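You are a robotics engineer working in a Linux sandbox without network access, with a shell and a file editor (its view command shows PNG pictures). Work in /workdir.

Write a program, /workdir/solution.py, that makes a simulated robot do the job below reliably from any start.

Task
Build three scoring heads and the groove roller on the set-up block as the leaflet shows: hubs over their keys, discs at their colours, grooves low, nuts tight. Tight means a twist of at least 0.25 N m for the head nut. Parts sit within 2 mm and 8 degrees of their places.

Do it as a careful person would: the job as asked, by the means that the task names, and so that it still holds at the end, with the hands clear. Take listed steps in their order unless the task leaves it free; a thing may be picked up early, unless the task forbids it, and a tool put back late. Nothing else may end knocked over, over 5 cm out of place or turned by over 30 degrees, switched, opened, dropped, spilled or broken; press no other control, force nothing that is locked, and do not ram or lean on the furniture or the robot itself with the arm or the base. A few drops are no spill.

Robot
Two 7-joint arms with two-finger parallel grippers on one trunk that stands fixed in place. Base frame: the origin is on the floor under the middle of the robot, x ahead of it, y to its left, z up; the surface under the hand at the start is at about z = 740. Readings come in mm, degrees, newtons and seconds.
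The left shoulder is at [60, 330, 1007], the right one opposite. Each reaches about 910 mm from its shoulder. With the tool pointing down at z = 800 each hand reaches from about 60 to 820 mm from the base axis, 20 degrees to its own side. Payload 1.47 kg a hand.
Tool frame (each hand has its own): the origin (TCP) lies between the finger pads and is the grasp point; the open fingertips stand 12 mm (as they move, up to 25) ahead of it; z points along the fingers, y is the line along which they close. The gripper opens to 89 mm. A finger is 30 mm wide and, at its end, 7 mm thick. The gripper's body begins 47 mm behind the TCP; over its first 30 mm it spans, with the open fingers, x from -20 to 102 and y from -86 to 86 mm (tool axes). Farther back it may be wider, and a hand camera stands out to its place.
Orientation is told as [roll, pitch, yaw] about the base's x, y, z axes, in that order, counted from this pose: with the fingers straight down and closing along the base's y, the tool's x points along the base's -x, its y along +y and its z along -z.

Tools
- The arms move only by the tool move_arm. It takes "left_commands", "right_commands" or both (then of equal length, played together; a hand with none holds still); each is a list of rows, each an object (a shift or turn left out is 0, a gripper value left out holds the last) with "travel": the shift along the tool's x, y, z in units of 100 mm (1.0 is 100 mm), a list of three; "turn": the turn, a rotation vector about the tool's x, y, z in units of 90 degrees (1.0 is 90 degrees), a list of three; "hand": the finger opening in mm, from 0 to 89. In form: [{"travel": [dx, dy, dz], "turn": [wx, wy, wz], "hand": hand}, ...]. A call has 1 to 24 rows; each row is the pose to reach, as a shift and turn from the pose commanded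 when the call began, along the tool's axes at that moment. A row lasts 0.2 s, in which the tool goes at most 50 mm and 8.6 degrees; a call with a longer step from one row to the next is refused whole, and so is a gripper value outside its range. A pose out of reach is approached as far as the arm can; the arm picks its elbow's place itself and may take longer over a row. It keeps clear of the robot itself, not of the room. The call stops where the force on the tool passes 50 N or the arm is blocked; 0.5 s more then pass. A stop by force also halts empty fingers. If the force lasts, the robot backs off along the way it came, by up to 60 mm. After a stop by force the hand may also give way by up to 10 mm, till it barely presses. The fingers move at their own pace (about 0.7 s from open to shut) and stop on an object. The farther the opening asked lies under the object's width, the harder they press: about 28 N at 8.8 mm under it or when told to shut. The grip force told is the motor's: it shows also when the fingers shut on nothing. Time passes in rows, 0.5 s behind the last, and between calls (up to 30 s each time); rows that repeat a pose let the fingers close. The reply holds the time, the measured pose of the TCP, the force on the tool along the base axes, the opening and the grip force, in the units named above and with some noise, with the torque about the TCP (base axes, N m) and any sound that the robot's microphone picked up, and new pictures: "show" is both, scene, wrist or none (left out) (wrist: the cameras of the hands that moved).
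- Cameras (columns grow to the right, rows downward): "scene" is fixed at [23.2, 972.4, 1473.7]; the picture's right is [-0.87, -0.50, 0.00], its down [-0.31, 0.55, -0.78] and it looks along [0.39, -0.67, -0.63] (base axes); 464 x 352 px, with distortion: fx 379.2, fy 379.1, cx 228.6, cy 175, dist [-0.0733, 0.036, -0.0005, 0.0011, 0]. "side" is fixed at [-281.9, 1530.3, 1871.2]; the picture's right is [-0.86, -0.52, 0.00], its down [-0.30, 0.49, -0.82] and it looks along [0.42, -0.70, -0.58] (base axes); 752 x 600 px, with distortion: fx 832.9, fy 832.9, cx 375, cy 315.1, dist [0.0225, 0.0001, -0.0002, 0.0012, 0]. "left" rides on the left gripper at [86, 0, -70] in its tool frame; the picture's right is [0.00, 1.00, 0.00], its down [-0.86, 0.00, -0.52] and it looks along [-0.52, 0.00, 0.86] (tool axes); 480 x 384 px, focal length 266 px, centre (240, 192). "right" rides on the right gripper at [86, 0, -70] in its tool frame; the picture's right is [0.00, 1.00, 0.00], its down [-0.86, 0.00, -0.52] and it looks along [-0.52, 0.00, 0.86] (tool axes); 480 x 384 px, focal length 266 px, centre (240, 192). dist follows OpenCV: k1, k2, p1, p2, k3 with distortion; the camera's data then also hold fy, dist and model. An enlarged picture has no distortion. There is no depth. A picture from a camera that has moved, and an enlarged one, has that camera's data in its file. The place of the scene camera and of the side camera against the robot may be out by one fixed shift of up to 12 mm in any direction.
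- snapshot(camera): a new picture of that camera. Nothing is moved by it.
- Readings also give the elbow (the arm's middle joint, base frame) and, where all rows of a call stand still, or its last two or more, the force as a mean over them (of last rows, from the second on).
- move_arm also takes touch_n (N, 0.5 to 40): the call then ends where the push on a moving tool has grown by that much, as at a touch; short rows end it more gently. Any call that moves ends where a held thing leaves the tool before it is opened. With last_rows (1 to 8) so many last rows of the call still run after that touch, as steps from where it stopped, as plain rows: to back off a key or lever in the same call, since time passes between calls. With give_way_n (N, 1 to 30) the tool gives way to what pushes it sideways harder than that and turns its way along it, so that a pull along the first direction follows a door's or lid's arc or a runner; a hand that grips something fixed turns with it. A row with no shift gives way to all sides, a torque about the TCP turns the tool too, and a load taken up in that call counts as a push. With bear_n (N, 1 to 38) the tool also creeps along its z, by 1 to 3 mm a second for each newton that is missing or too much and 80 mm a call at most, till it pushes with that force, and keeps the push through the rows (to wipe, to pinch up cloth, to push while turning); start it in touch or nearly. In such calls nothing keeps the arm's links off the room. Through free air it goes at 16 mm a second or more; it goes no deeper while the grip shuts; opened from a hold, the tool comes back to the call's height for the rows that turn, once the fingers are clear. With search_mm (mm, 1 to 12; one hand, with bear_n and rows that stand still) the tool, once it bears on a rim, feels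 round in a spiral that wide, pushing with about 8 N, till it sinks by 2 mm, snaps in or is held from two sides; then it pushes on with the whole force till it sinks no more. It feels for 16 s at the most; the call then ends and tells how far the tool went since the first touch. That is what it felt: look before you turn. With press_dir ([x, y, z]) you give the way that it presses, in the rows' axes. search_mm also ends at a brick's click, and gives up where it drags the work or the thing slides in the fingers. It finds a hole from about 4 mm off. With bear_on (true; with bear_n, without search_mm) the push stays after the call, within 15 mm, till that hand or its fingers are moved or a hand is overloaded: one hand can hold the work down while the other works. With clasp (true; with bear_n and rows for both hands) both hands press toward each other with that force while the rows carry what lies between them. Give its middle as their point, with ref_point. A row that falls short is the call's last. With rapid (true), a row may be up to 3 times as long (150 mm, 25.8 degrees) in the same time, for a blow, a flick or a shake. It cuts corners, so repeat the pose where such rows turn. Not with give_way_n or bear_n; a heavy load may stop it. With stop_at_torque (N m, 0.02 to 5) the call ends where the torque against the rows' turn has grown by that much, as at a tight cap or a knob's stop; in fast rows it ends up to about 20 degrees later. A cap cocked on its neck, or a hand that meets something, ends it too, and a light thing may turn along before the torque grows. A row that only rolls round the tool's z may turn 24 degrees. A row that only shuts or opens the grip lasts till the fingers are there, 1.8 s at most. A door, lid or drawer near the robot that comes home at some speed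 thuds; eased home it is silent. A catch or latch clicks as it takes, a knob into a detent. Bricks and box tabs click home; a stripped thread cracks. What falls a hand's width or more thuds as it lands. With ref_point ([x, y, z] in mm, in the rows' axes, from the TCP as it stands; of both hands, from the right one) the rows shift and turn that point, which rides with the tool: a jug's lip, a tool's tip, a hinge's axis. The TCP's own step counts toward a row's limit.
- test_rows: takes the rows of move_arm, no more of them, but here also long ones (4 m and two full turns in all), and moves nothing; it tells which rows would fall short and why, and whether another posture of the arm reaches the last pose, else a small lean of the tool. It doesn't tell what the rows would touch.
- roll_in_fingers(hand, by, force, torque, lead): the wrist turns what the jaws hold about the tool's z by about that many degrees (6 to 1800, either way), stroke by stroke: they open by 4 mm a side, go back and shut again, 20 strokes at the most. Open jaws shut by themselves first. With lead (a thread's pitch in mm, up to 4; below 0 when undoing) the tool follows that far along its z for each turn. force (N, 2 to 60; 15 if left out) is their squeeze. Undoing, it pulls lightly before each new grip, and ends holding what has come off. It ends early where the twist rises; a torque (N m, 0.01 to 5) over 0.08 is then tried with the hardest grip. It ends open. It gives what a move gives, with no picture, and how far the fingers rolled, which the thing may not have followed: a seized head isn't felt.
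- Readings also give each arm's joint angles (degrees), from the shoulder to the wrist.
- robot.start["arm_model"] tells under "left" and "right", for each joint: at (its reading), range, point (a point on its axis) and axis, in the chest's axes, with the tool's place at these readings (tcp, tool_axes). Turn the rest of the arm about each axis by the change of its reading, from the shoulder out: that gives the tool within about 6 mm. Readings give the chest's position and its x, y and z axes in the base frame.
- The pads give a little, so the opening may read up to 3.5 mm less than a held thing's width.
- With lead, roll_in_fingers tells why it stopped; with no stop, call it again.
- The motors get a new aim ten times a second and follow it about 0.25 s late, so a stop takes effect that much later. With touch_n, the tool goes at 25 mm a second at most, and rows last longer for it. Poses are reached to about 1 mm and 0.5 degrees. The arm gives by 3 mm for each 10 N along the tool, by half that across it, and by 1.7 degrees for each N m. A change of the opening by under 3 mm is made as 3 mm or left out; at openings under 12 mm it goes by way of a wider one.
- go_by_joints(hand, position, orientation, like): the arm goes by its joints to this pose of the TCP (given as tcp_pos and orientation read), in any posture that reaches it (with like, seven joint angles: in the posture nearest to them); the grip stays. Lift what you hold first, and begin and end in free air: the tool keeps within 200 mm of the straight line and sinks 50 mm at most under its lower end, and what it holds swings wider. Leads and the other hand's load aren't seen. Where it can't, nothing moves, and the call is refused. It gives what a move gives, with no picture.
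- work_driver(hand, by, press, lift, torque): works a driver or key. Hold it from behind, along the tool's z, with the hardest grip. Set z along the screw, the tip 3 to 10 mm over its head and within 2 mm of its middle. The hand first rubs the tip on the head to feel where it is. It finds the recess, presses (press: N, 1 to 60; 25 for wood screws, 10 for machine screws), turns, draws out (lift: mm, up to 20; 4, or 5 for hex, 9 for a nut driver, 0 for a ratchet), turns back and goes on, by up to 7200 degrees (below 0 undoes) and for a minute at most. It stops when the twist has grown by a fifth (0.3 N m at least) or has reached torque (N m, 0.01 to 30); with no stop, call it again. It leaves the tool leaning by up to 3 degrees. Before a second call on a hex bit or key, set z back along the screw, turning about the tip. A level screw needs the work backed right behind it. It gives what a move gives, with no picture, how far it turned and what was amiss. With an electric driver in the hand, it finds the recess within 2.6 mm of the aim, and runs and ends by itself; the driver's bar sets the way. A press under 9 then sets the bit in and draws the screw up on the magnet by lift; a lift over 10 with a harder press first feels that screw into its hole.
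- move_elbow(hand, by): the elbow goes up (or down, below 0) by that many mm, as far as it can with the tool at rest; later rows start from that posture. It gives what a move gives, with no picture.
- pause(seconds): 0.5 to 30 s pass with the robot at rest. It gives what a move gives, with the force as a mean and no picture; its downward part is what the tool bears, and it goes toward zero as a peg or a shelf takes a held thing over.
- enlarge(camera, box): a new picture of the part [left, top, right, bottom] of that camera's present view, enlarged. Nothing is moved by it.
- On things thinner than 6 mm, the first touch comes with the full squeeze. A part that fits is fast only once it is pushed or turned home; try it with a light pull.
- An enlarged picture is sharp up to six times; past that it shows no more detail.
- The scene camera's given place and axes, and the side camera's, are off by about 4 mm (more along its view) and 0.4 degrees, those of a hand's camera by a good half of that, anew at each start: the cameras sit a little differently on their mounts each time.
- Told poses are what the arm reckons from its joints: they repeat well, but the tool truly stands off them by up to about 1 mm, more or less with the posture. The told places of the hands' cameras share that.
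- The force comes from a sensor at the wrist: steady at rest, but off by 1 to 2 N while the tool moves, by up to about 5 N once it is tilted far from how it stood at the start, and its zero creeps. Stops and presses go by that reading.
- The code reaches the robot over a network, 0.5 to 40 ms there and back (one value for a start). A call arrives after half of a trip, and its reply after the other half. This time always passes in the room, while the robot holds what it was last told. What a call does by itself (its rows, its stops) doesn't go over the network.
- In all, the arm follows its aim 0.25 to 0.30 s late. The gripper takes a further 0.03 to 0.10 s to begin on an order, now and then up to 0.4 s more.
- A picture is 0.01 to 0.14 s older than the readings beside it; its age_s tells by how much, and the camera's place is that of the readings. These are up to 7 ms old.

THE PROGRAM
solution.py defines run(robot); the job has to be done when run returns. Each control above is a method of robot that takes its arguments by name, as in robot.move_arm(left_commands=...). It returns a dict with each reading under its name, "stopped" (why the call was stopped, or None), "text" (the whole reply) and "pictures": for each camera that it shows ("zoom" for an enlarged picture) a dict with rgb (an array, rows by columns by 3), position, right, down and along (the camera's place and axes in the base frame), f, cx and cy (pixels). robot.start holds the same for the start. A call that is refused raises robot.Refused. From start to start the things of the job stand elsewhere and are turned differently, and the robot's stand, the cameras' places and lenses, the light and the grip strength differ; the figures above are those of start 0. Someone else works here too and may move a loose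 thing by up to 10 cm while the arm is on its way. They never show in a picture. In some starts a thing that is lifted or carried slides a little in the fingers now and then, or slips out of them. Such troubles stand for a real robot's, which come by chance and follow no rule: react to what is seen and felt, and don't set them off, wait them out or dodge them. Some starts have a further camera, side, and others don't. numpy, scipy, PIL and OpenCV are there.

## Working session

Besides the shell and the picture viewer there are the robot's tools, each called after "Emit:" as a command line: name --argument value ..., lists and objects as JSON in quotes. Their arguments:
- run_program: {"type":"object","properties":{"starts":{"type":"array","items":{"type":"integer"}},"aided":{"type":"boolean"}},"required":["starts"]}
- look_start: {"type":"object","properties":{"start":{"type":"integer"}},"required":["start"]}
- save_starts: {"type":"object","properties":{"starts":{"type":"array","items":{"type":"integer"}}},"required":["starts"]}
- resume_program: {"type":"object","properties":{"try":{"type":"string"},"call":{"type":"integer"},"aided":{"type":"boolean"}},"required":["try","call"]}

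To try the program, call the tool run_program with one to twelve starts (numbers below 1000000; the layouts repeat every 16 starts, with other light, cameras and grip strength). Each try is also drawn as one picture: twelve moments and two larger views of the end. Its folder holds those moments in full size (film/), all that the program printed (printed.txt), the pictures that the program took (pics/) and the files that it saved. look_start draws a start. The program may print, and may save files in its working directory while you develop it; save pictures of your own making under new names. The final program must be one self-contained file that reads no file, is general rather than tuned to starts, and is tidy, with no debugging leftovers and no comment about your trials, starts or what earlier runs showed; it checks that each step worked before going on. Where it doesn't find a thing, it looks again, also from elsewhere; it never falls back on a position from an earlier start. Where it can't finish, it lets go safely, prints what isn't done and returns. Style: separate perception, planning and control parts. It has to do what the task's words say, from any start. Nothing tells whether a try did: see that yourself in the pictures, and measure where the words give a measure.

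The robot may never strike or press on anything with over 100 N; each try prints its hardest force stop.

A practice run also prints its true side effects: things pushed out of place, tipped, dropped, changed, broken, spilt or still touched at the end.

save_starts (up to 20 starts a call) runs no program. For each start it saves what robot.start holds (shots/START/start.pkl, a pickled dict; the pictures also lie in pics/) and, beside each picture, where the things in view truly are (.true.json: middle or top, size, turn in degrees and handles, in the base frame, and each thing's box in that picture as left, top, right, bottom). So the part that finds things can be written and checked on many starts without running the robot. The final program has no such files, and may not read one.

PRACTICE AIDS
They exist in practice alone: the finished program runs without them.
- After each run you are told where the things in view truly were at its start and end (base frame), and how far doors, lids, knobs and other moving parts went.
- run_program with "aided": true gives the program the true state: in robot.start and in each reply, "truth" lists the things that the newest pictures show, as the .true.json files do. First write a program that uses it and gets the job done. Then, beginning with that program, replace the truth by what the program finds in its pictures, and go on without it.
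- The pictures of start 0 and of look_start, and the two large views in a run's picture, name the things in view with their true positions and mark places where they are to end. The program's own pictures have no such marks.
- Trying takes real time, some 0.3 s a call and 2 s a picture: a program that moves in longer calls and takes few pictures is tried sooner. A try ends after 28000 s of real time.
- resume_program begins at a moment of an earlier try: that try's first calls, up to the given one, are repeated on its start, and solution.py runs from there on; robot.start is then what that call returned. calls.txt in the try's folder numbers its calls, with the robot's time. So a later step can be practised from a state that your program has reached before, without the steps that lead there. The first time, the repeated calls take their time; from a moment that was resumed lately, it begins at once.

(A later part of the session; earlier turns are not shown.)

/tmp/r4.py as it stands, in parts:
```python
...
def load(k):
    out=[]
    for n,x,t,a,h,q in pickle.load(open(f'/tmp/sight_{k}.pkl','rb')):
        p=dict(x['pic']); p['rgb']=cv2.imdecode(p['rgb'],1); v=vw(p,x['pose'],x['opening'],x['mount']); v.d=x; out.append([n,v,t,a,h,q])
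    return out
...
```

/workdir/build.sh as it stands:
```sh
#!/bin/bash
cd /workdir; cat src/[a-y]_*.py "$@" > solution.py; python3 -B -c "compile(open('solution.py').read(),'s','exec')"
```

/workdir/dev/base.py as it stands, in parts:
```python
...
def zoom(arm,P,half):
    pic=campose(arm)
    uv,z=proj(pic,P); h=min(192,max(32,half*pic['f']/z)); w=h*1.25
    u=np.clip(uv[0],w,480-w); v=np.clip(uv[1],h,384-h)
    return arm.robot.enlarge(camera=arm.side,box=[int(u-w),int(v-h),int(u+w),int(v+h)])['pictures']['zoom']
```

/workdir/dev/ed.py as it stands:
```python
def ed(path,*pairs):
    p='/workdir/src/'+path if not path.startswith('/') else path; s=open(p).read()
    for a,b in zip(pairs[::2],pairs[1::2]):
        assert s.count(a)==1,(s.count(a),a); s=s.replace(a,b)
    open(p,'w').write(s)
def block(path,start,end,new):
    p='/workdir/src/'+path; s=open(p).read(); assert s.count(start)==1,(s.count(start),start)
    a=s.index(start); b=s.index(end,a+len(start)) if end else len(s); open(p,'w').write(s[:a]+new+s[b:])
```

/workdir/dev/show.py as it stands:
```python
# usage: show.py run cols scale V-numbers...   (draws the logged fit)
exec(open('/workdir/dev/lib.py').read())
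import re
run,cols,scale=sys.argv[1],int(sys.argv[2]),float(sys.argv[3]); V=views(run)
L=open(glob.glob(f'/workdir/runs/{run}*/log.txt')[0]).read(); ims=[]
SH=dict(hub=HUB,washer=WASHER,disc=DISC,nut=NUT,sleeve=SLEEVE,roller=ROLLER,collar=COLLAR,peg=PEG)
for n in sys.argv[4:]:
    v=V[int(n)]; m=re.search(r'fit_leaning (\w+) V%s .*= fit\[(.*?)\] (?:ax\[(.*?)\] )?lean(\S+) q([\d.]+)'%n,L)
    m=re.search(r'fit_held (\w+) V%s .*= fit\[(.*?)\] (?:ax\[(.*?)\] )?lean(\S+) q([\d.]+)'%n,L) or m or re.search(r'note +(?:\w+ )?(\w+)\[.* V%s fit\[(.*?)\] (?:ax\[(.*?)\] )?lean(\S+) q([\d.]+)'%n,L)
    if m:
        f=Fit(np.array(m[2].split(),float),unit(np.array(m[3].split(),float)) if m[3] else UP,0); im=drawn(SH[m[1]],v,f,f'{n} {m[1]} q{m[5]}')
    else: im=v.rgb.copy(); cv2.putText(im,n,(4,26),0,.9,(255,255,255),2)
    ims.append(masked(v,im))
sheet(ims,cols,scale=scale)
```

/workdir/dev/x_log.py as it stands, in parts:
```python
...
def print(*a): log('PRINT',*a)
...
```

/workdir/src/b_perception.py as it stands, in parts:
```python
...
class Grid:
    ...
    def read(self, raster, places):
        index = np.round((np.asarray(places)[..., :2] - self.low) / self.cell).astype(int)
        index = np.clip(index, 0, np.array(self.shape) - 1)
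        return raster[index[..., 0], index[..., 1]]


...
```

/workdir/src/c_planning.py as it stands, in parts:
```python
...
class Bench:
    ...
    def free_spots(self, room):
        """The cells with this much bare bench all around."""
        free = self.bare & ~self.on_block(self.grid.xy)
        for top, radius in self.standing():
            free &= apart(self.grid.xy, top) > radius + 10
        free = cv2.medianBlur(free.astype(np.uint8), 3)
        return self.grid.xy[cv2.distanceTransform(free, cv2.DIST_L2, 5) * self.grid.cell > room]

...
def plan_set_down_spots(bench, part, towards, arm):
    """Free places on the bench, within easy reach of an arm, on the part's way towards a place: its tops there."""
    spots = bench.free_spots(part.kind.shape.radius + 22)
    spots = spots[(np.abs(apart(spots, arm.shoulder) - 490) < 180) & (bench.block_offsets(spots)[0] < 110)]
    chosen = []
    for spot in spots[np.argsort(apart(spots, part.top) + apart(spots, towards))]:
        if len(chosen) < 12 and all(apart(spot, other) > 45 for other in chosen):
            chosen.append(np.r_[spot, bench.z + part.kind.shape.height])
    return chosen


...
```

Emit:
run_program --starts '[103,104,105,106,107,108]'

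```text
start 103: the program ran to its end; ended at 1487 s after 702 calls; force stops 0; side effects: none; picture: runs/024_start103/film.png
truly, at the start (base frame, mm): head hub middle [461.0, -114.0, 754.0], turned 137.0 degrees; head washer middle [524.0, 475.0, 759.0], turned -95.0 degrees; yellow head disc middle [710.0, 359.0, 758.0], turned -95.0 degrees; head washer middle [515.0, 377.0, 759.0], turned -95.0 degrees; head hub middle [465.0, -202.0, 754.0], turned -143.0 degrees; head washer middle [506.0, 280.0, 759.0], turned -95.0 degrees; red head disc middle [701.0, 261.0, 758.0], turned -25.0 degrees; head washer middle [622.0, 466.0, 759.0], turned -95.0 degrees; head hub middle [489.0, -336.0, 754.0], turned -145.0 degrees; head washer middle [612.0, 368.0, 759.0], turned -95.0 degrees; blue head disc middle [719.0, 456.0, 758.0], turned 45.0 degrees; head washer middle [603.0, 270.0, 759.0], turned -95.0 degrees; bearing sleeve middle [489.0, 12.0, 773.0], turned 137.0 degrees; groove roller middle [699.0, -197.0, 760.0], turned 74.0 degrees; end collar middle [893.0, -242.0, 746.0], turned 68.0 degrees; head nut middle [607.0, -156.0, 761.0], turned -90.0 degrees
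truly, at the end (base frame, mm): head hub middle [597.0, 164.0, 768.0], turned -92.0 degrees; head washer middle [597.0, -24.0, 771.0], turned -156.0 degrees; yellow head disc middle [597.0, 164.0, 768.0], turned 163.0 degrees; head washer middle [597.0, 164.0, 771.0], turned 159.0 degrees; head hub middle [597.0, 70.0, 768.0], turned -93.0 degrees; head washer middle [597.0, 70.0, 765.0], turned -117.0 degrees; red head disc middle [597.0, 70.0, 768.0], turned -49.0 degrees; head washer middle [597.0, 70.0, 771.0], turned -134.0 degrees; head hub middle [597.0, -24.0, 768.0], turned -93.0 degrees; head washer middle [597.0, -24.0, 765.0], turned -140.0 degrees; blue head disc middle [597.0, -24.0, 768.0], turned -5.0 degrees; bearing sleeve middle [691.0, 23.0, 787.0], turned 140.0 degrees; groove roller middle [690.0, 23.0, 787.0], turned 73.0 degrees; end collar middle [691.0, 23.0, 813.0], turned -8.0 degrees; head nut middle [597.0, 164.0, 777.0], turned -99.0 degrees; head nut middle [597.0, 70.0, 777.0], turned -102.0 degrees

start 104: the program ran to its end; ended at 1200 s after 549 calls; force stops 0; side effects: none; picture: runs/024_start104/film.png
truly, at the start (base frame, mm): head hub middle [505.0, 19.0, 754.0], turned 162.0 degrees; head washer middle [494.0, 624.0, 759.0], turned -89.0 degrees; yellow head disc middle [691.0, 528.0, 758.0], turned -89.0 degrees; head washer middle [495.0, 526.0, 759.0], turned -89.0 degrees; head hub middle [470.0, -85.0, 754.0], turned -63.0 degrees; head washer middle [497.0, 428.0, 759.0], turned -89.0 degrees; red head disc middle [693.0, 430.0, 758.0], turned -19.0 degrees; head washer middle [592.0, 625.0, 759.0], turned -89.0 degrees; head hub middle [483.0, -237.0, 754.0], turned -115.0 degrees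; head washer middle [593.0, 527.0, 759.0], turned -89.0 degrees; blue head disc middle [690.0, 626.0, 758.0], turned 51.0 degrees; head washer middle [595.0, 429.0, 759.0], turned -89.0 degrees; bearing sleeve middle [797.0, -150.0, 773.0], turned -133.0 degrees; groove roller middle [733.0, -46.0, 760.0], turned -12.0 degrees; end collar middle [722.0, -138.0, 746.0], turned -168.0 degrees; head nut middle [617.0, 17.0, 761.0], turned -88.0 degrees
truly, at the end (base frame, mm): head hub middle [597.0, 314.0, 768.0], turned -92.0 degrees; head washer middle [597.0, 126.0, 771.0], turned -149.0 degrees; yellow head disc middle [597.0, 314.0, 768.0], turned -111.0 degrees; head washer middle [597.0, 313.0, 771.0], turned -120.0 degrees; head hub middle [597.0, 220.0, 768.0], turned -91.0 degrees; head washer middle [597.0, 220.0, 765.0], turned -118.0 degrees; red head disc middle [597.0, 220.0, 768.0], turned -44.0 degrees; head washer middle [597.0, 220.0, 771.0], turned -134.0 degrees; head hub middle [597.0, 126.0, 768.0], turned -94.0 degrees; head washer middle [597.0, 125.0, 765.0], turned -130.0 degrees; blue head disc middle [597.0, 125.0, 768.0], turned 3.0 degrees; head washer middle [597.0, 314.0, 765.0], turned -108.0 degrees; bearing sleeve middle [691.0, 173.0, 787.0], turned -135.0 degrees; groove roller middle [690.0, 173.0, 787.0], turned 7.0 degrees; end collar middle [691.0, 173.0, 813.0], turned -165.0 degrees; head nut middle [597.0, 314.0, 777.0], turned -102.0 degrees

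start 105: the program ran to its end; ended at 1152 s after 540 calls; force stops 0; side effects: none; picture: runs/024_start105/film.png
truly, at the start (base frame, mm): head hub middle [474.0, 62.0, 754.0], turned 99.0 degrees; head washer middle [464.0, 569.0, 759.0], turned -85.0 degrees; yellow head disc middle [668.0, 487.0, 758.0], turned -85.0 degrees; head washer middle [472.0, 471.0, 759.0], turned -85.0 degrees; head hub middle [455.0, -60.0, 754.0], turned -176.0 degrees; head washer middle [480.0, 373.0, 759.0], turned -85.0 degrees; red head disc middle [675.0, 389.0, 758.0], turned -15.0 degrees; head washer middle [562.0, 577.0, 759.0], turned -85.0 degrees; head hub middle [502.0, -228.0, 754.0], turned 162.0 degrees; head washer middle [570.0, 479.0, 759.0], turned -85.0 degrees; blue head disc middle [660.0, 585.0, 758.0], turned 55.0 degrees; head washer middle [578.0, 381.0, 759.0], turned -85.0 degrees; bearing sleeve middle [698.0, -53.0, 773.0], turned 169.0 degrees; groove roller middle [798.0, -161.0, 760.0], turned 166.0 degrees; end collar middle [520.0, -88.0, 746.0], turned 177.0 degrees; head nut middle [610.0, -25.0, 761.0], turned -95.0 degrees
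truly, at the end (base frame, mm): head hub middle [597.0, 264.0, 768.0], turned -91.0 degrees; head washer middle [597.0, 76.0, 771.0], turned -176.0 degrees; yellow head disc middle [597.0, 263.0, 768.0], turned -114.0 degrees; head washer middle [597.0, 263.0, 771.0], turned -116.0 degrees; head hub middle [597.0, 170.0, 768.0], turned -92.0 degrees; head washer middle [597.0, 170.0, 765.0], turned -111.0 degrees; red head disc middle [597.0, 170.0, 768.0], turned -42.0 degrees; head washer middle [597.0, 170.0, 771.0], turned -132.0 degrees; head hub middle [597.0, 76.0, 768.0], turned -93.0 degrees; head washer middle [597.0, 76.0, 765.0], turned -161.0 degrees; blue head disc middle [597.0, 76.0, 768.0], turned -27.0 degrees; head washer middle [597.0, 263.0, 765.0], turned -100.0 degrees; bearing sleeve middle [691.0, 123.0, 787.0], turned 165.0 degrees; groove roller middle [691.0, 123.0, 787.0], turned 164.0 degrees; end collar middle [691.0, 123.0, 813.0], turned 177.0 degrees; head nut middle [597.0, 264.0, 777.0], turned -149.0 degrees

start 106: the program ran to its end; ended at 1286 s after 590 calls; force stops 0; side effects: none; picture: runs/024_start106/film.png
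truly, at the start (base frame, mm): head hub middle [486.0, -88.0, 754.0], turned -148.0 degrees; head washer middle [481.0, 439.0, 759.0], turned -81.0 degrees; yellow head disc middle [690.0, 373.0, 758.0], turned -81.0 degrees; head washer middle [496.0, 342.0, 759.0], turned -81.0 degrees; head hub middle [470.0, -225.0, 754.0], turned 145.0 degrees; head washer middle [512.0, 245.0, 759.0], turned -81.0 degrees; red head disc middle [705.0, 276.0, 758.0], turned -11.0 degrees; head washer middle [578.0, 454.0, 759.0], turned -81.0 degrees; head hub middle [499.0, -321.0, 754.0], turned -169.0 degrees; head washer middle [593.0, 358.0, 759.0], turned -81.0 degrees; blue head disc middle [674.0, 470.0, 758.0], turned 59.0 degrees; head washer middle [609.0, 261.0, 759.0], turned -81.0 degrees; bearing sleeve middle [582.0, -378.0, 773.0], turned -166.0 degrees; groove roller middle [719.0, -195.0, 760.0], turned -83.0 degrees; end collar middle [834.0, -344.0, 746.0], turned 9.0 degrees; head nut middle [585.0, -120.0, 761.0], turned -90.0 degrees
truly, at the end (base frame, mm): head hub middle [597.0, 164.0, 768.0], turned -92.0 degrees; head washer middle [597.0, -24.0, 771.0], turned -133.0 degrees; yellow head disc middle [597.0, 164.0, 768.0], turned -108.0 degrees; head washer middle [597.0, -25.0, 765.0], turned -121.0 degrees; head hub middle [597.0, 70.0, 768.0], turned -94.0 degrees; head washer middle [597.0, 70.0, 765.0], turned -105.0 degrees; red head disc middle [597.0, 70.0, 768.0], turned -38.0 degrees; head washer middle [597.0, 70.0, 771.0], turned -127.0 degrees; head hub middle [597.0, -24.0, 768.0], turned -93.0 degrees; head washer middle [597.0, 164.0, 771.0], turned -105.0 degrees; blue head disc middle [597.0, -24.0, 768.0], turned 9.0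 degrees; head washer middle [597.0, 163.0, 765.0], turned -94.0 degrees; bearing sleeve middle [691.0, 23.0, 787.0], turned -163.0 degrees; groove roller middle [691.0, 23.0, 787.0], turned -84.0 degrees; end collar middle [691.0, 23.0, 813.0], turned 4.0 degrees; head nut middle [597.0, 164.0, 777.0], turned -102.0 degrees

start 107: the program ran to its end; ended at 1062 s after 470 calls; force stops 0; side effects: none; picture: runs/024_start107/film.png
truly, at the start (base frame, mm): head hub middle [440.0, 221.0, 754.0], turned -18.0 degrees; head washer middle [414.0, 653.0, 759.0], turned -80.0 degrees; yellow head disc middle [624.0, 591.0, 758.0], turned -80.0 degrees; head washer middle [431.0, 556.0, 759.0], turned -80.0 degrees; head hub middle [409.0, 129.0, 754.0], turned 38.0 degrees; head washer middle [449.0, 460.0, 759.0], turned -80.0 degrees; red head disc middle [642.0, 494.0, 758.0], turned -10.0 degrees; head washer middle [510.0, 670.0, 759.0], turned -80.0 degrees; head hub middle [399.0, -177.0, 754.0], turned 65.0 degrees; head washer middle [528.0, 574.0, 759.0], turned -80.0 degrees; blue head disc middle [607.0, 687.0, 758.0], turned 60.0 degrees; head washer middle [545.0, 477.0, 759.0], turned -80.0 degrees; bearing sleeve middle [408.0, -60.0, 773.0], turned 154.0 degrees; groove roller middle [646.0, 54.0, 760.0], turned -95.0 degrees; end collar middle [746.0, -32.0, 746.0], turned 71.0 degrees; head nut middle [554.0, 40.0, 761.0], turned -86.0 degrees
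truly, at the end (base frame, mm): head hub middle [547.0, 364.0, 768.0], turned -92.0 degrees; head washer middle [547.0, 176.0, 771.0], turned -142.0 degrees; yellow head disc middle [547.0, 364.0, 768.0], turned -104.0 degrees; head washer middle [547.0, 176.0, 765.0], turned -132.0 degrees; head hub middle [547.0, 270.0, 768.0], turned -93.0 degrees; head washer middle [547.0, 270.0, 765.0], turned -112.0 degrees; red head disc middle [547.0, 270.0, 768.0], turned -37.0 degrees; head washer middle [547.0, 270.0, 771.0], turned -128.0 degrees; head hub middle [547.0, 176.0, 768.0], turned -92.0 degrees; head washer middle [547.0, 364.0, 771.0], turned -107.0 degrees; blue head disc middle [547.0, 176.0, 768.0], turned 5.0 degrees; head washer middle [547.0, 364.0, 765.0], turned -96.0 degrees; bearing sleeve middle [641.0, 223.0, 787.0], turned 152.0 degrees; groove roller middle [642.0, 224.0, 787.0], turned -96.0 degrees; end collar middle [641.0, 223.0, 813.0], turned 94.0 degrees; head nut middle [547.0, 364.0, 777.0], turned -98.0 degrees

start 108: the program ran to its end; ended at 1272 s after 588 calls; force stops 0; side effects: none; picture: runs/024_start108/film.png
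truly, at the start (base frame, mm): head hub middle [408.0, -71.0, 754.0], turned 35.0 degrees; head washer middle [413.0, 489.0, 759.0], turned -92.0 degrees; yellow head disc middle [606.0, 384.0, 758.0], turned -92.0 degrees; head washer middle [410.0, 391.0, 759.0], turned -92.0 degrees; head hub middle [431.0, -227.0, 754.0], turned -60.0 degrees; head washer middle [406.0, 293.0, 759.0], turned -92.0 degrees; red head disc middle [602.0, 286.0, 758.0], turned -22.0 degrees; head washer middle [511.0, 485.0, 759.0], turned -92.0 degrees; head hub middle [433.0, -358.0, 754.0], turned -88.0 degrees; head washer middle [508.0, 387.0, 759.0], turned -92.0 degrees; blue head disc middle [609.0, 481.0, 758.0], turned 48.0 degrees; head washer middle [504.0, 289.0, 759.0], turned -92.0 degrees; bearing sleeve middle [671.0, -399.0, 773.0], turned 160.0 degrees; groove roller middle [640.0, -164.0, 760.0], turned -85.0 degrees; end collar middle [806.0, -221.0, 746.0], turned -62.0 degrees; head nut middle [546.0, -175.0, 761.0], turned -100.0 degrees
truly, at the end (base frame, mm): head hub middle [547.0, 164.0, 768.0], turned -92.0 degrees; head washer middle [547.0, -24.0, 771.0], turned -157.0 degrees; yellow head disc middle [547.0, 164.0, 768.0], turned -121.0 degrees; head washer middle [547.0, 164.0, 771.0], turned -125.0 degrees; head hub middle [547.0, 70.0, 768.0], turned -92.0 degrees; head washer middle [547.0, 70.0, 765.0], turned -118.0 degrees; red head disc middle [547.0, 70.0, 768.0], turned -48.0 degrees; head washer middle [547.0, 70.0, 771.0], turned -143.0 degrees; head hub middle [547.0, -24.0, 768.0], turned -93.0 degrees; head washer middle [547.0, -24.0, 765.0], turned -142.0 degrees; blue head disc middle [548.0, -24.0, 768.0], turned -8.0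 degrees; head washer middle [547.0, 164.0, 765.0], turned -110.0 degrees; bearing sleeve middle [641.0, 23.0, 787.0], turned 159.0 degrees; groove roller middle [641.0, 22.0, 787.0], turned -78.0 degrees; end collar middle [641.0, 23.0, 813.0], turned -61.0 degrees; head nut middle [547.0, 164.0, 777.0], turned -111.0 degrees
```

```bash
cd /workdir; python3 dev/sum.py 024 | cut -c1-140 | head -70
```

```text
== 024_start103  702 1487.1  fits 18
     87  115.6 hold#1 hub V48 moved [1.3, 0.6, -6.9] lean 0.8 q 0.73
    460  828.1 SLIP left nut from 539.4 -109.2 772.4 at 458.2 -48.4 780.8 dt 3.2
    464 834.2 found nut V157 fit[474.6 -65.4 744.8] ax[-0.021 -0.006 1.000] lean1.3 q0.94 = None 
    512 1028.9 SLIP right nut from 606.3 -331.5 789.3 at 558.0 -316.3 796.7 dt 2.0
    518 1041.0 found nut V171 fit[575.4 -327.9 756.4] ax[-0.468 0.060 0.882] lean28.2 q0.82 = None 
    620 1331.1 PRINT Roller for the tall peg: the roller is not where it should be
    626 1342.2 found roller V199 fit[449.8 -83.3 779.9] ax[0.014 -0.003 1.000] lean0.8 q0.74 = None 
    677 1452.2 PRINT Collar for the tall peg: the fingers met something beside the collar
== 024_start104  549 1199.6  fits 18
    78 91.5 PRINT Hub for the yellow peg: the hub is not where it should be
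== 024_start105  540 1152.4  fits 18
== 024_start106  590 1286.3  fits 18
    236  350.0 hold#1 disc V94 moved [0.1, 0.5, 0.5] lean 4.3 q 0.94
== 024_start107  470 1061.7  fits 18
== 024_start108  588 1271.8  fits 18
    182 261.2 PRINT Washer for the blue peg: the washer is not where it should be
```

View /workdir/runs/024_start103/film.png

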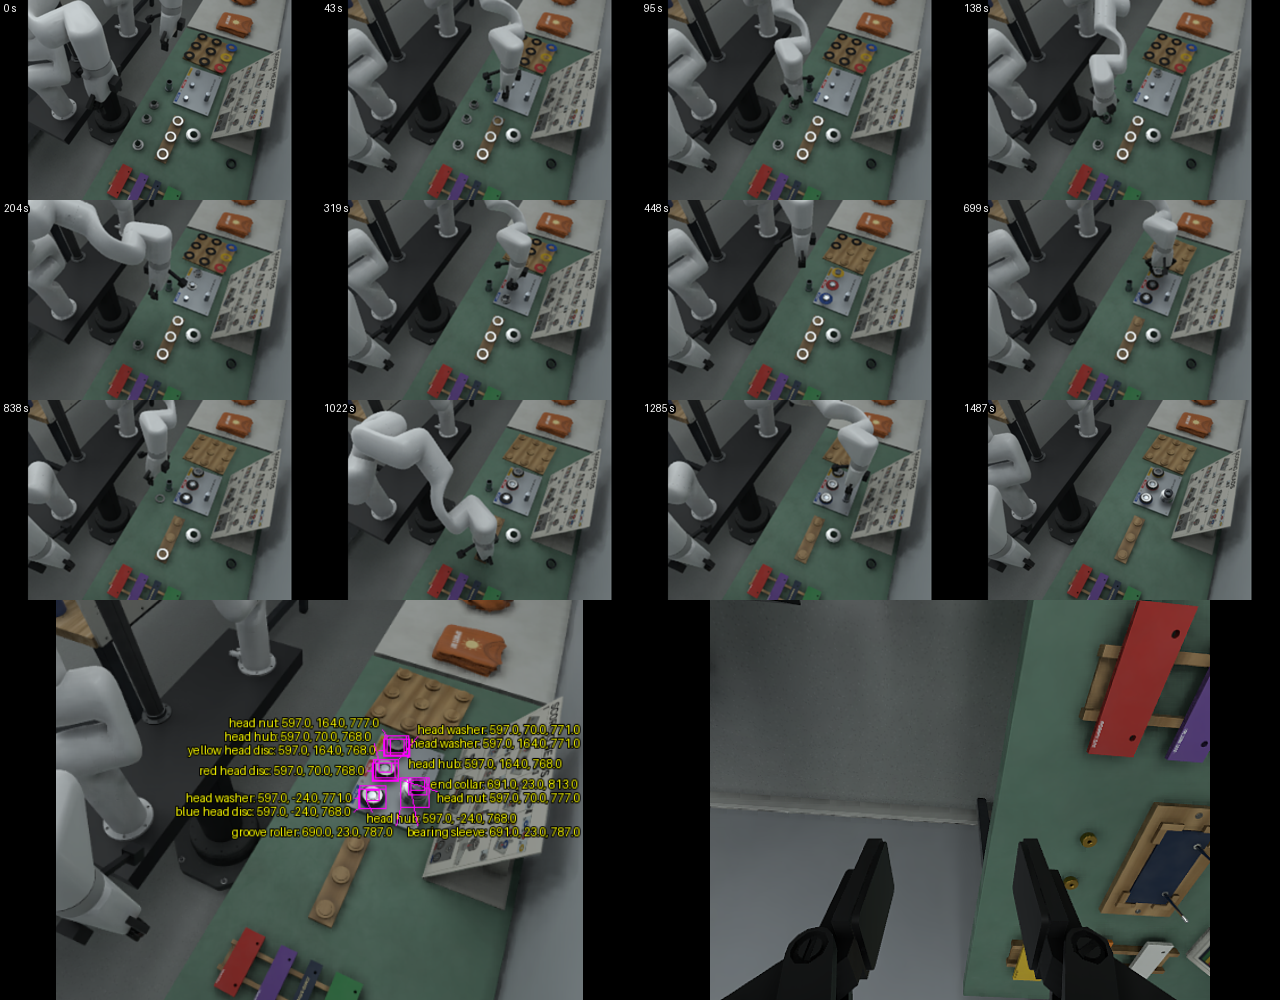

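```bash
cd /workdir; for d in runs/024_*; do echo $d; grep "roll_in_fingers" $d/log.txt | grep stopped | sed 's/  */ /g' | cut -c1-260; grep " inspect" $d/log.txt | cut -c1-100; done | head -50; awk '$1>=616 && $1<=686' runs/024_start103/log.txt | sed 's/  */ /g' | grep  "PRINT\|plan_carry\|check_others\|lower\|note" | cut -c1-200
```

```text
runs/024_start103
 415 755.6 ~roll_in_fingers [597.2 164.6 798.0] fingers rolled: 118.0 | strokes: 3 | stopped: the twist at the wrist rose to the torque asked for
 490 996.0 ~roll_in_fingers [597.8 70.3 798.5] fingers rolled: 151.0 | strokes: 3 | stopped: the twist at the wrist rose to the torque asked for
 574 1245.5 ~roll_in_fingers [597.7 -23.8 797.7] fingers rolled: 141.0 | strokes: 3 | stopped: the twist at the wrist rose to the torque asked for
 701 1482.8 inspect  = () 
runs/024_start104
 344 610.5 ~roll_in_fingers [595.9 313.7 798.2] fingers rolled: 144.0 | strokes: 3 | stopped: the twist at the wrist rose to the torque asked for
 373 770.7 ~roll_in_fingers [597.0 219.3 798.9] fingers rolled: 143.0 | strokes: 3 | stopped: the twist at the wrist rose to the torque asked for
 433 991.6 ~roll_in_fingers [596.6 125.3 798.0] fingers rolled: 143.0 | strokes: 3 | stopped: the twist at the wrist rose to the torque asked for
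 548 1196.1 inspect  = () 
runs/024_start105
 348 616.8 ~roll_in_fingers [597.0 264.5 798.4] fingers rolled: 170.0 | strokes: 3 | stopped: the twist at the wrist rose to the torque asked for
 381 771.8 ~roll_in_fingers [597.7 168.5 797.5] fingers rolled: 145.0 | strokes: 3 | stopped: the twist at the wrist rose to the torque asked for
 445 992.6 ~roll_in_fingers [597.3 75.2 797.8] fingers rolled: 120.0 | strokes: 3 | stopped: the twist at the wrist rose to the torque asked for
 539 1148.4 inspect  = () 
runs/024_start106
 352 641.1 ~roll_in_fingers [597.3 163.1 798.4] fingers rolled: 119.0 | strokes: 3 | stopped: the twist at the wrist rose to the torque asked for
 402 836.1 ~roll_in_fingers [597.0 70.2 798.8] fingers rolled: 151.0 | strokes: 3 | stopped: the twist at the wrist rose to the torque asked for
 453 1030.4 ~roll_in_fingers [596.8 -25.8 797.8] fingers rolled: 135.0 | strokes: 3 | stopped: the twist at the wrist rose to the torque asked for
 589 1282.0 inspect  = () 
runs/024_start107
 334 612.6 ~roll_in_fingers [546.4 363.8 797.9] fingers rolled: 143.0 | strokes: 3 | stopped: the twist at the wrist rose to the torque asked for
 366 775.3 ~roll_in_fingers [547.3 269.9 798.5] fingers rolled: 143.0 | strokes: 3 | stopped: the twist at the wrist rose to the torque asked for
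 399 941.0 ~roll_in_fingers [547.1 175.4 797.3] fingers rolled: 136.0 | strokes: 3 | stopped: the twist at the wrist rose to the torque asked for
 469 1058.0 inspect  = () 
runs/024_start108
 356 644.0 ~roll_in_fingers [546.6 163.6 797.7] fingers rolled: 145.0 | strokes: 3 | stopped: the twist at the wrist rose to the torque asked for
 416 864.0 ~roll_in_fingers [546.8 69.7 799.6] fingers rolled: 151.0 | strokes: 3 | stopped: the twist at the wrist rose to the torque asked for
 467 1064.5 ~roll_in_fingers [546.6 -24.8 798.9] fingers rolled: 151.0 | strokes: 3 | stopped: the twist at the wrist rose to the torque asked for
 587 1267.5 inspect  = () 
 616 1319.4 note roller[526.5 -114.3 780.1] V196 fit[526.9 -114.7 780.2] lean0.0 q0.84 = None 
 616 1319.4 plan_carry roller[526.9 -114.7 780.1] ([691.6 23.8 806.9]) (0, -8, -15, 8) tall-peg = carry c0.0 roller[526.9 -114.7 780.1] hold[0.0 0.0 -8.5] ax[0.000 0.000 -1.000] yaw1 -> [691.6 23.8 80
 620 1331.1 PRINT Roller for the tall peg: the roller is not where it should be
 626 1342.2 note roller[449.8 -83.3 779.9] V199 fit[449.8 -83.3 779.9] ax[0.014 -0.003 1.000] lean0.8 q0.74 = None 
 629 1357.3 plan_carry roller[449.8 -83.3 780.1] ([691.6 23.8 806.9]) (0, -8, -15, 8) tall-peg = carry c0.0 roller[449.8 -83.3 780.1] hold[0.0 0.0 -8.5] ax[0.000 0.000 -1.000] yaw-2 -> [691.6 23.8 806
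 632 1366.0 note roller[449.8 -83.3 780.1] V201 fit[452.7 -82.6 779.3] lean0.0 q0.81 = None 
 633 1366.0 check_others left (roller[452.1 -82.6 780.1]) = () 
 636 1371.3 lower left 37.69 3 4 = -0.01 pose[452.1 -83.2 771.6 0.2 0.1 -1.4] F[-0.800 -0.200 -0.300] M0.00 open78.9
 637 1371.3 note roller[452.1 -82.6 780.1] V203 fit[452.6 -82.5 779.4] lean0.0 q0.85 = None 
 639 1373.7 lower left -8 4 20 = -2.10 pose[452.0 -82.2 777.7 0.4 0.2 -1.4] F[-1.0 0.0 -8.4] M-0.01 open66.7
 647 1396.3 lower left 57.48 1.50 5 = 2.08 pose[691.1 23.6 799.2 -0.1 0.2 -1.1] F[-0.4 -0.6 -5.3] M0.00 open66.7
 650 1399.2 note roller[691.6 23.8 806.9] V205 fit[691.1 23.8 806.7] lean0.0 q0.56 = None 
 650 1399.2 plan_carry collar[894.7 -244.3 752.8] ([691.6 23.8 819.6]) (0, -8, -15, 8) tall-peg = None 
 650 1399.2 plan_carry collar[894.7 -244.3 752.8] ([544.0 -105.0 752.8], [526.0 -147.0 752.8], [505.0 -66.0 752.8], [502.0 -21.0 752.8]) (0, -8, -15, 8) = carry c5.2 collar[894.7 -244.3 752.8] hold[-5
 650 1399.2 plan_carry collar[894.7 -244.3 752.8] ([544.0 -105.0 752.8], [526.0 -147.0 752.8], [505.0 -66.0 752.8], [502.0 -21.0 752.8]) (0, -8, -15, 8) = None 
 655 1411.7 note collar[894.7 -244.3 752.8] V206 fit[891.5 -241.6 752.6] lean0.0 q0.86 = None 
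 656 1411.7 check_others right (collar[891.5 -241.6 752.8]) = () 
 658 1415.1 lower right 21.21 3 4 = -0.29 pose[885.1 -241.4 769.9 -0.1 37.9 -184.3] F[0.800 0.100 0.300] M-0.04 open53.6
 659 1415.1 note collar[891.5 -241.6 752.8] V208 fit[891.6 -241.5 752.9] lean0.0 q0.87 = None 
 661 1417.5 lower right -8 4 20 = 0.60 pose[885.4 -241.5 778.5 -0.1 37.9 -183.8] F[0.800 0.200 -0.300] M-0.05 open42.0
 667 1434.1 lower right 16 1.50 3 = 9.60 pose[538.0 -102.4 770.2 -0.2 37.9 -195.0] F[0.600 0.200 0.600] M-0.07 open42.0
 670 1436.8 note collar[544.5 -104.3 752.8] V210 fit[544.5 -104.5 753.2] lean0.0 q0.87 = None 
 670 1436.8 plan_carry collar[544.4 -104.5 752.8] ([691.6 23.8 819.6]) (0, -8, -15, 8) tall-peg = carry c0.0 collar[544.4 -104.5 752.8] hold[0.0 0.0 13.6] ax[0.000 0.000 -1.000] yaw-2 -> [691.6 23.8 8
 674 1448.5 note collar[544.4 -104.5 752.8] V211 fit[546.4 -103.6 752.2] lean0.0 q0.86 = None 
 675 1448.5 check_others left (collar[546.0 -103.6 752.8]) = () 
 677 1452.2 lower left 21.03 3 4 = 2.53 pose[546.0 -103.6 768.9 0.0 -0.4 -1.8] F[-1.000 0.100 0.300] M0.01 open53.9
 677 1452.2 PRINT Collar for the tall peg: the fingers met something beside the collar
 678 1453.7 plan_carry collar[546.0 -103.6 752.8] ([691.6 23.8 819.6]) (0, -8, -15, 8) tall-peg = carry c0.8 collar[546.0 -103.6 752.8] hold[0.0 0.0 13.6] ax[0.000 0.000 -1.000] yaw63 -> [691.6 23.8 8
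 681 1458.9 note collar[546.0 -103.6 752.8] V213 fit[546.6 -103.8 752.7] lean0.0 q0.88 = None 
 682 1458.9 check_others left (collar[546.6 -103.8 752.8]) = () 
 684 1462.1 lower left 20.93 3 4 = -0.17 pose[546.9 -104.4 766.2 -0.1 0.1 63.4] F[-0.500 -0.300 -0.400] M0.02 open53.6
 685 1462.1 note collar[546.6 -103.8 752.8] V215 fit[546.6 -103.5 752.9] lean0.0 q0.89 = None 
```

```bash
cd /workdir; python3 - <<'E'
import json,glob,collections
c=collections.Counter(); lay=set()
for f in glob.glob('shots/*/pics/000_*.true.json'):
    t=json.load(open(f)); s=int(f.split('/')[1])
    for k in t['things']:
        c[(k['name'],k['tilt'])]+=1
        if k['name']=='groove roller': lay.add(s%16)
print(sorted(c.items())); print(sorted(lay))
E
ls runs/00[2-4]*/pics | head -40; awk '$1>=675 && $1<=678' runs/024_start103/log.txt | sed 's/  */ /g' | cut -c1-200 | head; grep -n "" runs/024_start103/calls.txt | sed -n 676,678p | cut -c1-200; python3 dev/show.py 024_start103 3 0.8 201 205 217 219 220 222 || true
```

```text
[(('bearing sleeve', 0), 64), (('blue head disc', 0), 64), (('end collar', 0), 64), (('groove roller', 0), 64), (('head hub', 0), 192), (('head nut', 0), 64), (('head washer', 0), 384), (('red head disc', 0), 64), (('yellow head disc', 0), 64)]
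[0, 1, 2, 3, 4, 5, 6, 7, 8, 9, 10, 11, 12, 13, 14, 15]
runs/002_start0/pics:
000_left.json
000_left.png
000_right.json
000_right.png
000_scene.json
000_scene.png
000_side.json
000_side.png
001_zoom.json
001_zoom.png
002_zoom.json
002_zoom.png
003_zoom.json
003_zoom.png
004_zoom.json
004_zoom.png

runs/003_start0/pics:
000_left.json
000_left.png
000_right.json
000_right.png
000_scene.json
000_scene.png
000_side.json
000_side.png
001_left.json
001_left.png
002_zoom.json
002_zoom.png
003_zoom.json
003_zoom.png
004_zoom.json
004_zoom.png
005_zoom.json
005_zoom.png
006_zoom.json
006_zoom.png
007_zoom.json
 675 1448.5 check_others left (collar[546.0 -103.6 752.8]) = () 
 676 1449.7 settle left [546.0 -103.6 786.9 0.0 0.0 -1.9] = None miss[-0.403 -0.337 0.528 -0.100 -0.400 0.080]
 677 1452.2 ~move_arm stopped in row 8 (left hand): TOUCH, as far along as the tool got
 677 1452.2 lower left 21.03 3 4 = 2.53 pose[546.0 -103.6 768.9 0.0 -0.4 -1.8] F[-1.000 0.100 0.300] M0.01 open53.9
 677 1452.2 !pick Setback('the fingers met something beside the collar')
 677 1452.2 PRINT Collar for the tall peg: the fingers met something beside the collar
 677 1452.2 >recover left
 678 1453.7 >recover right
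 678 1453.7 plan_carry collar[546.0 -103.6 752.8] ([691.6 23.8 819.6]) (0, -8, -15, 8) tall-peg = carry c0.8 collar[546.0 -103.6 752.8] hold[0.0 0.0 13.6] ax[0.000 0.000 -1.000] yaw63 -> [691.6 23.8 8
 678 1453.7 >pick left carry c0.8 collar[546.0 -103.6 752.8] hold[0.0 0.0 13.6] ax[0.000 0.000 -1.000] yaw63 -> [691.6 23.8 819.6] yaw-1
676:676 1449.7 s move_arm
677:677 1452.2 s move_arm
678:678 1453.7 s move_armTraceback (most recent call last):
  File "/workdir/dev/show.py", line 8, in <module>
    v=V[int(n)]; m=re.search(r'fit_leaning (\w+) V%s .*= fit\[(.*?)\] (?:ax\[(.*?)\] )?lean(\S+) q([\d.]+)'%n,L)
      ~^^^^^^^^
IndexError: list index out of range
```

View /tmp/a.png

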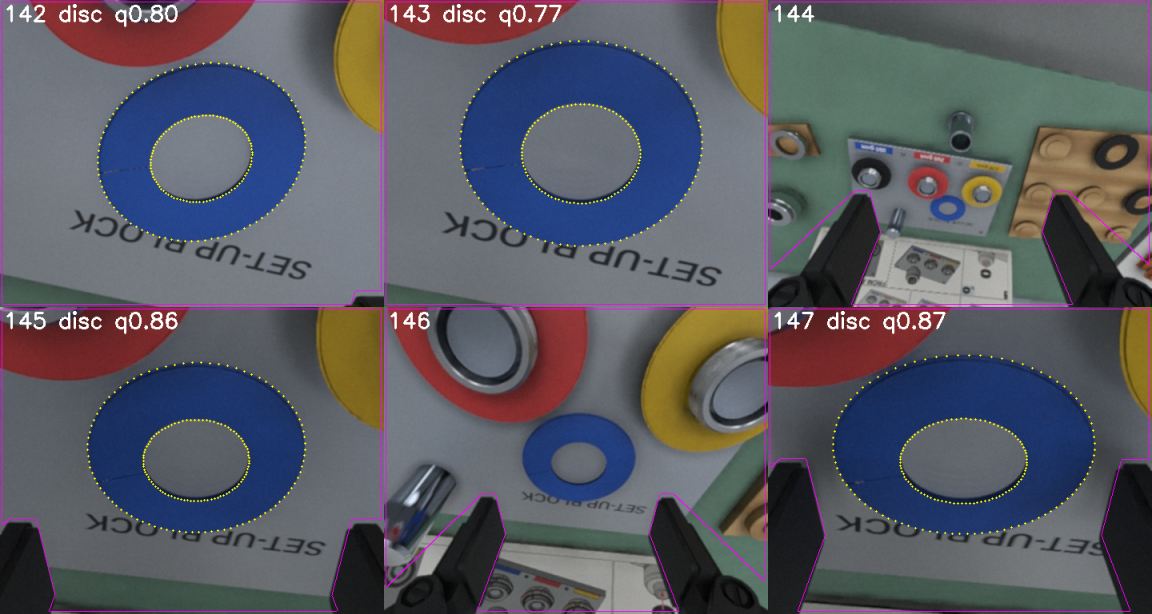

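```bash
cd /workdir; python3 dev/show.py 024_start103 3 0.8 201 205 212 214 217 218 && ls runs/002_start0/pics/*zoom.png | head
```

```text
runs/002_start0/pics/001_zoom.png
runs/002_start0/pics/002_zoom.png
runs/002_start0/pics/003_zoom.png
runs/002_start0/pics/004_zoom.png
```

View /tmp/a.png

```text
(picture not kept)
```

```bash
cd /workdir; python3 - <<'E'
import cv2,glob,numpy as np
fs=sorted(glob.glob('runs/003_start0/pics/*zoom.png'))[:12]
ims=[cv2.resize(cv2.imread(f),(320,256),interpolation=cv2.INTER_AREA) for f in fs]
for i,f in zip(ims,fs): cv2.putText(i,f[-12:-9],(4,22),0,.7,(0,0,255),2)
ims+=[0*ims[0]]*(-len(ims)%4)
cv2.imwrite('/tmp/b.png',np.vstack([np.hstack(ims[i:i+4]) for i in range(0,len(ims),4)]))
E
```

```text
(no output)
```

View /tmp/b.png

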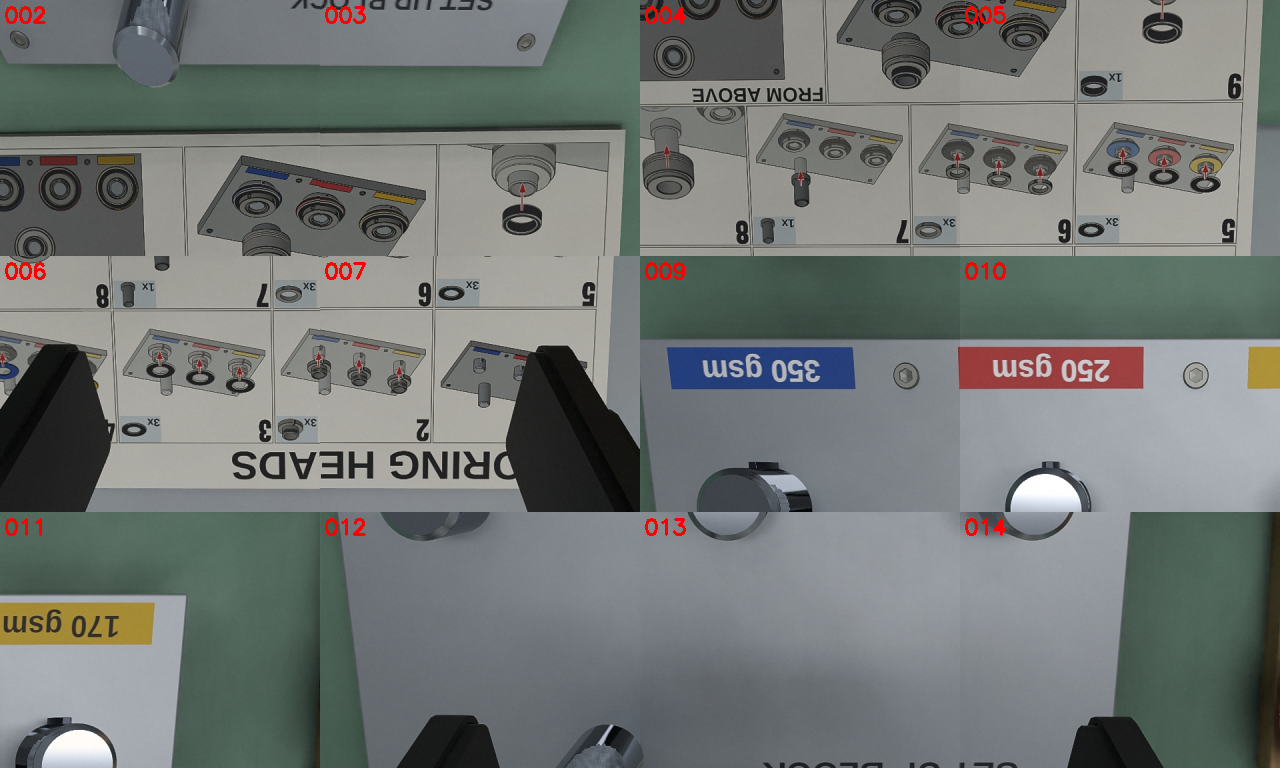

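```bash
cd /workdir; python3 - <<'E'
exec(open('dev/ed.py').read())
ed('c_planning.py','bench.free_spots(part.kind.shape.radius + 22)','bench.free_spots(part.kind.shape.radius + 26)')
E
./build.sh dev/x_log.py && echo ok
```

```text
ok
```

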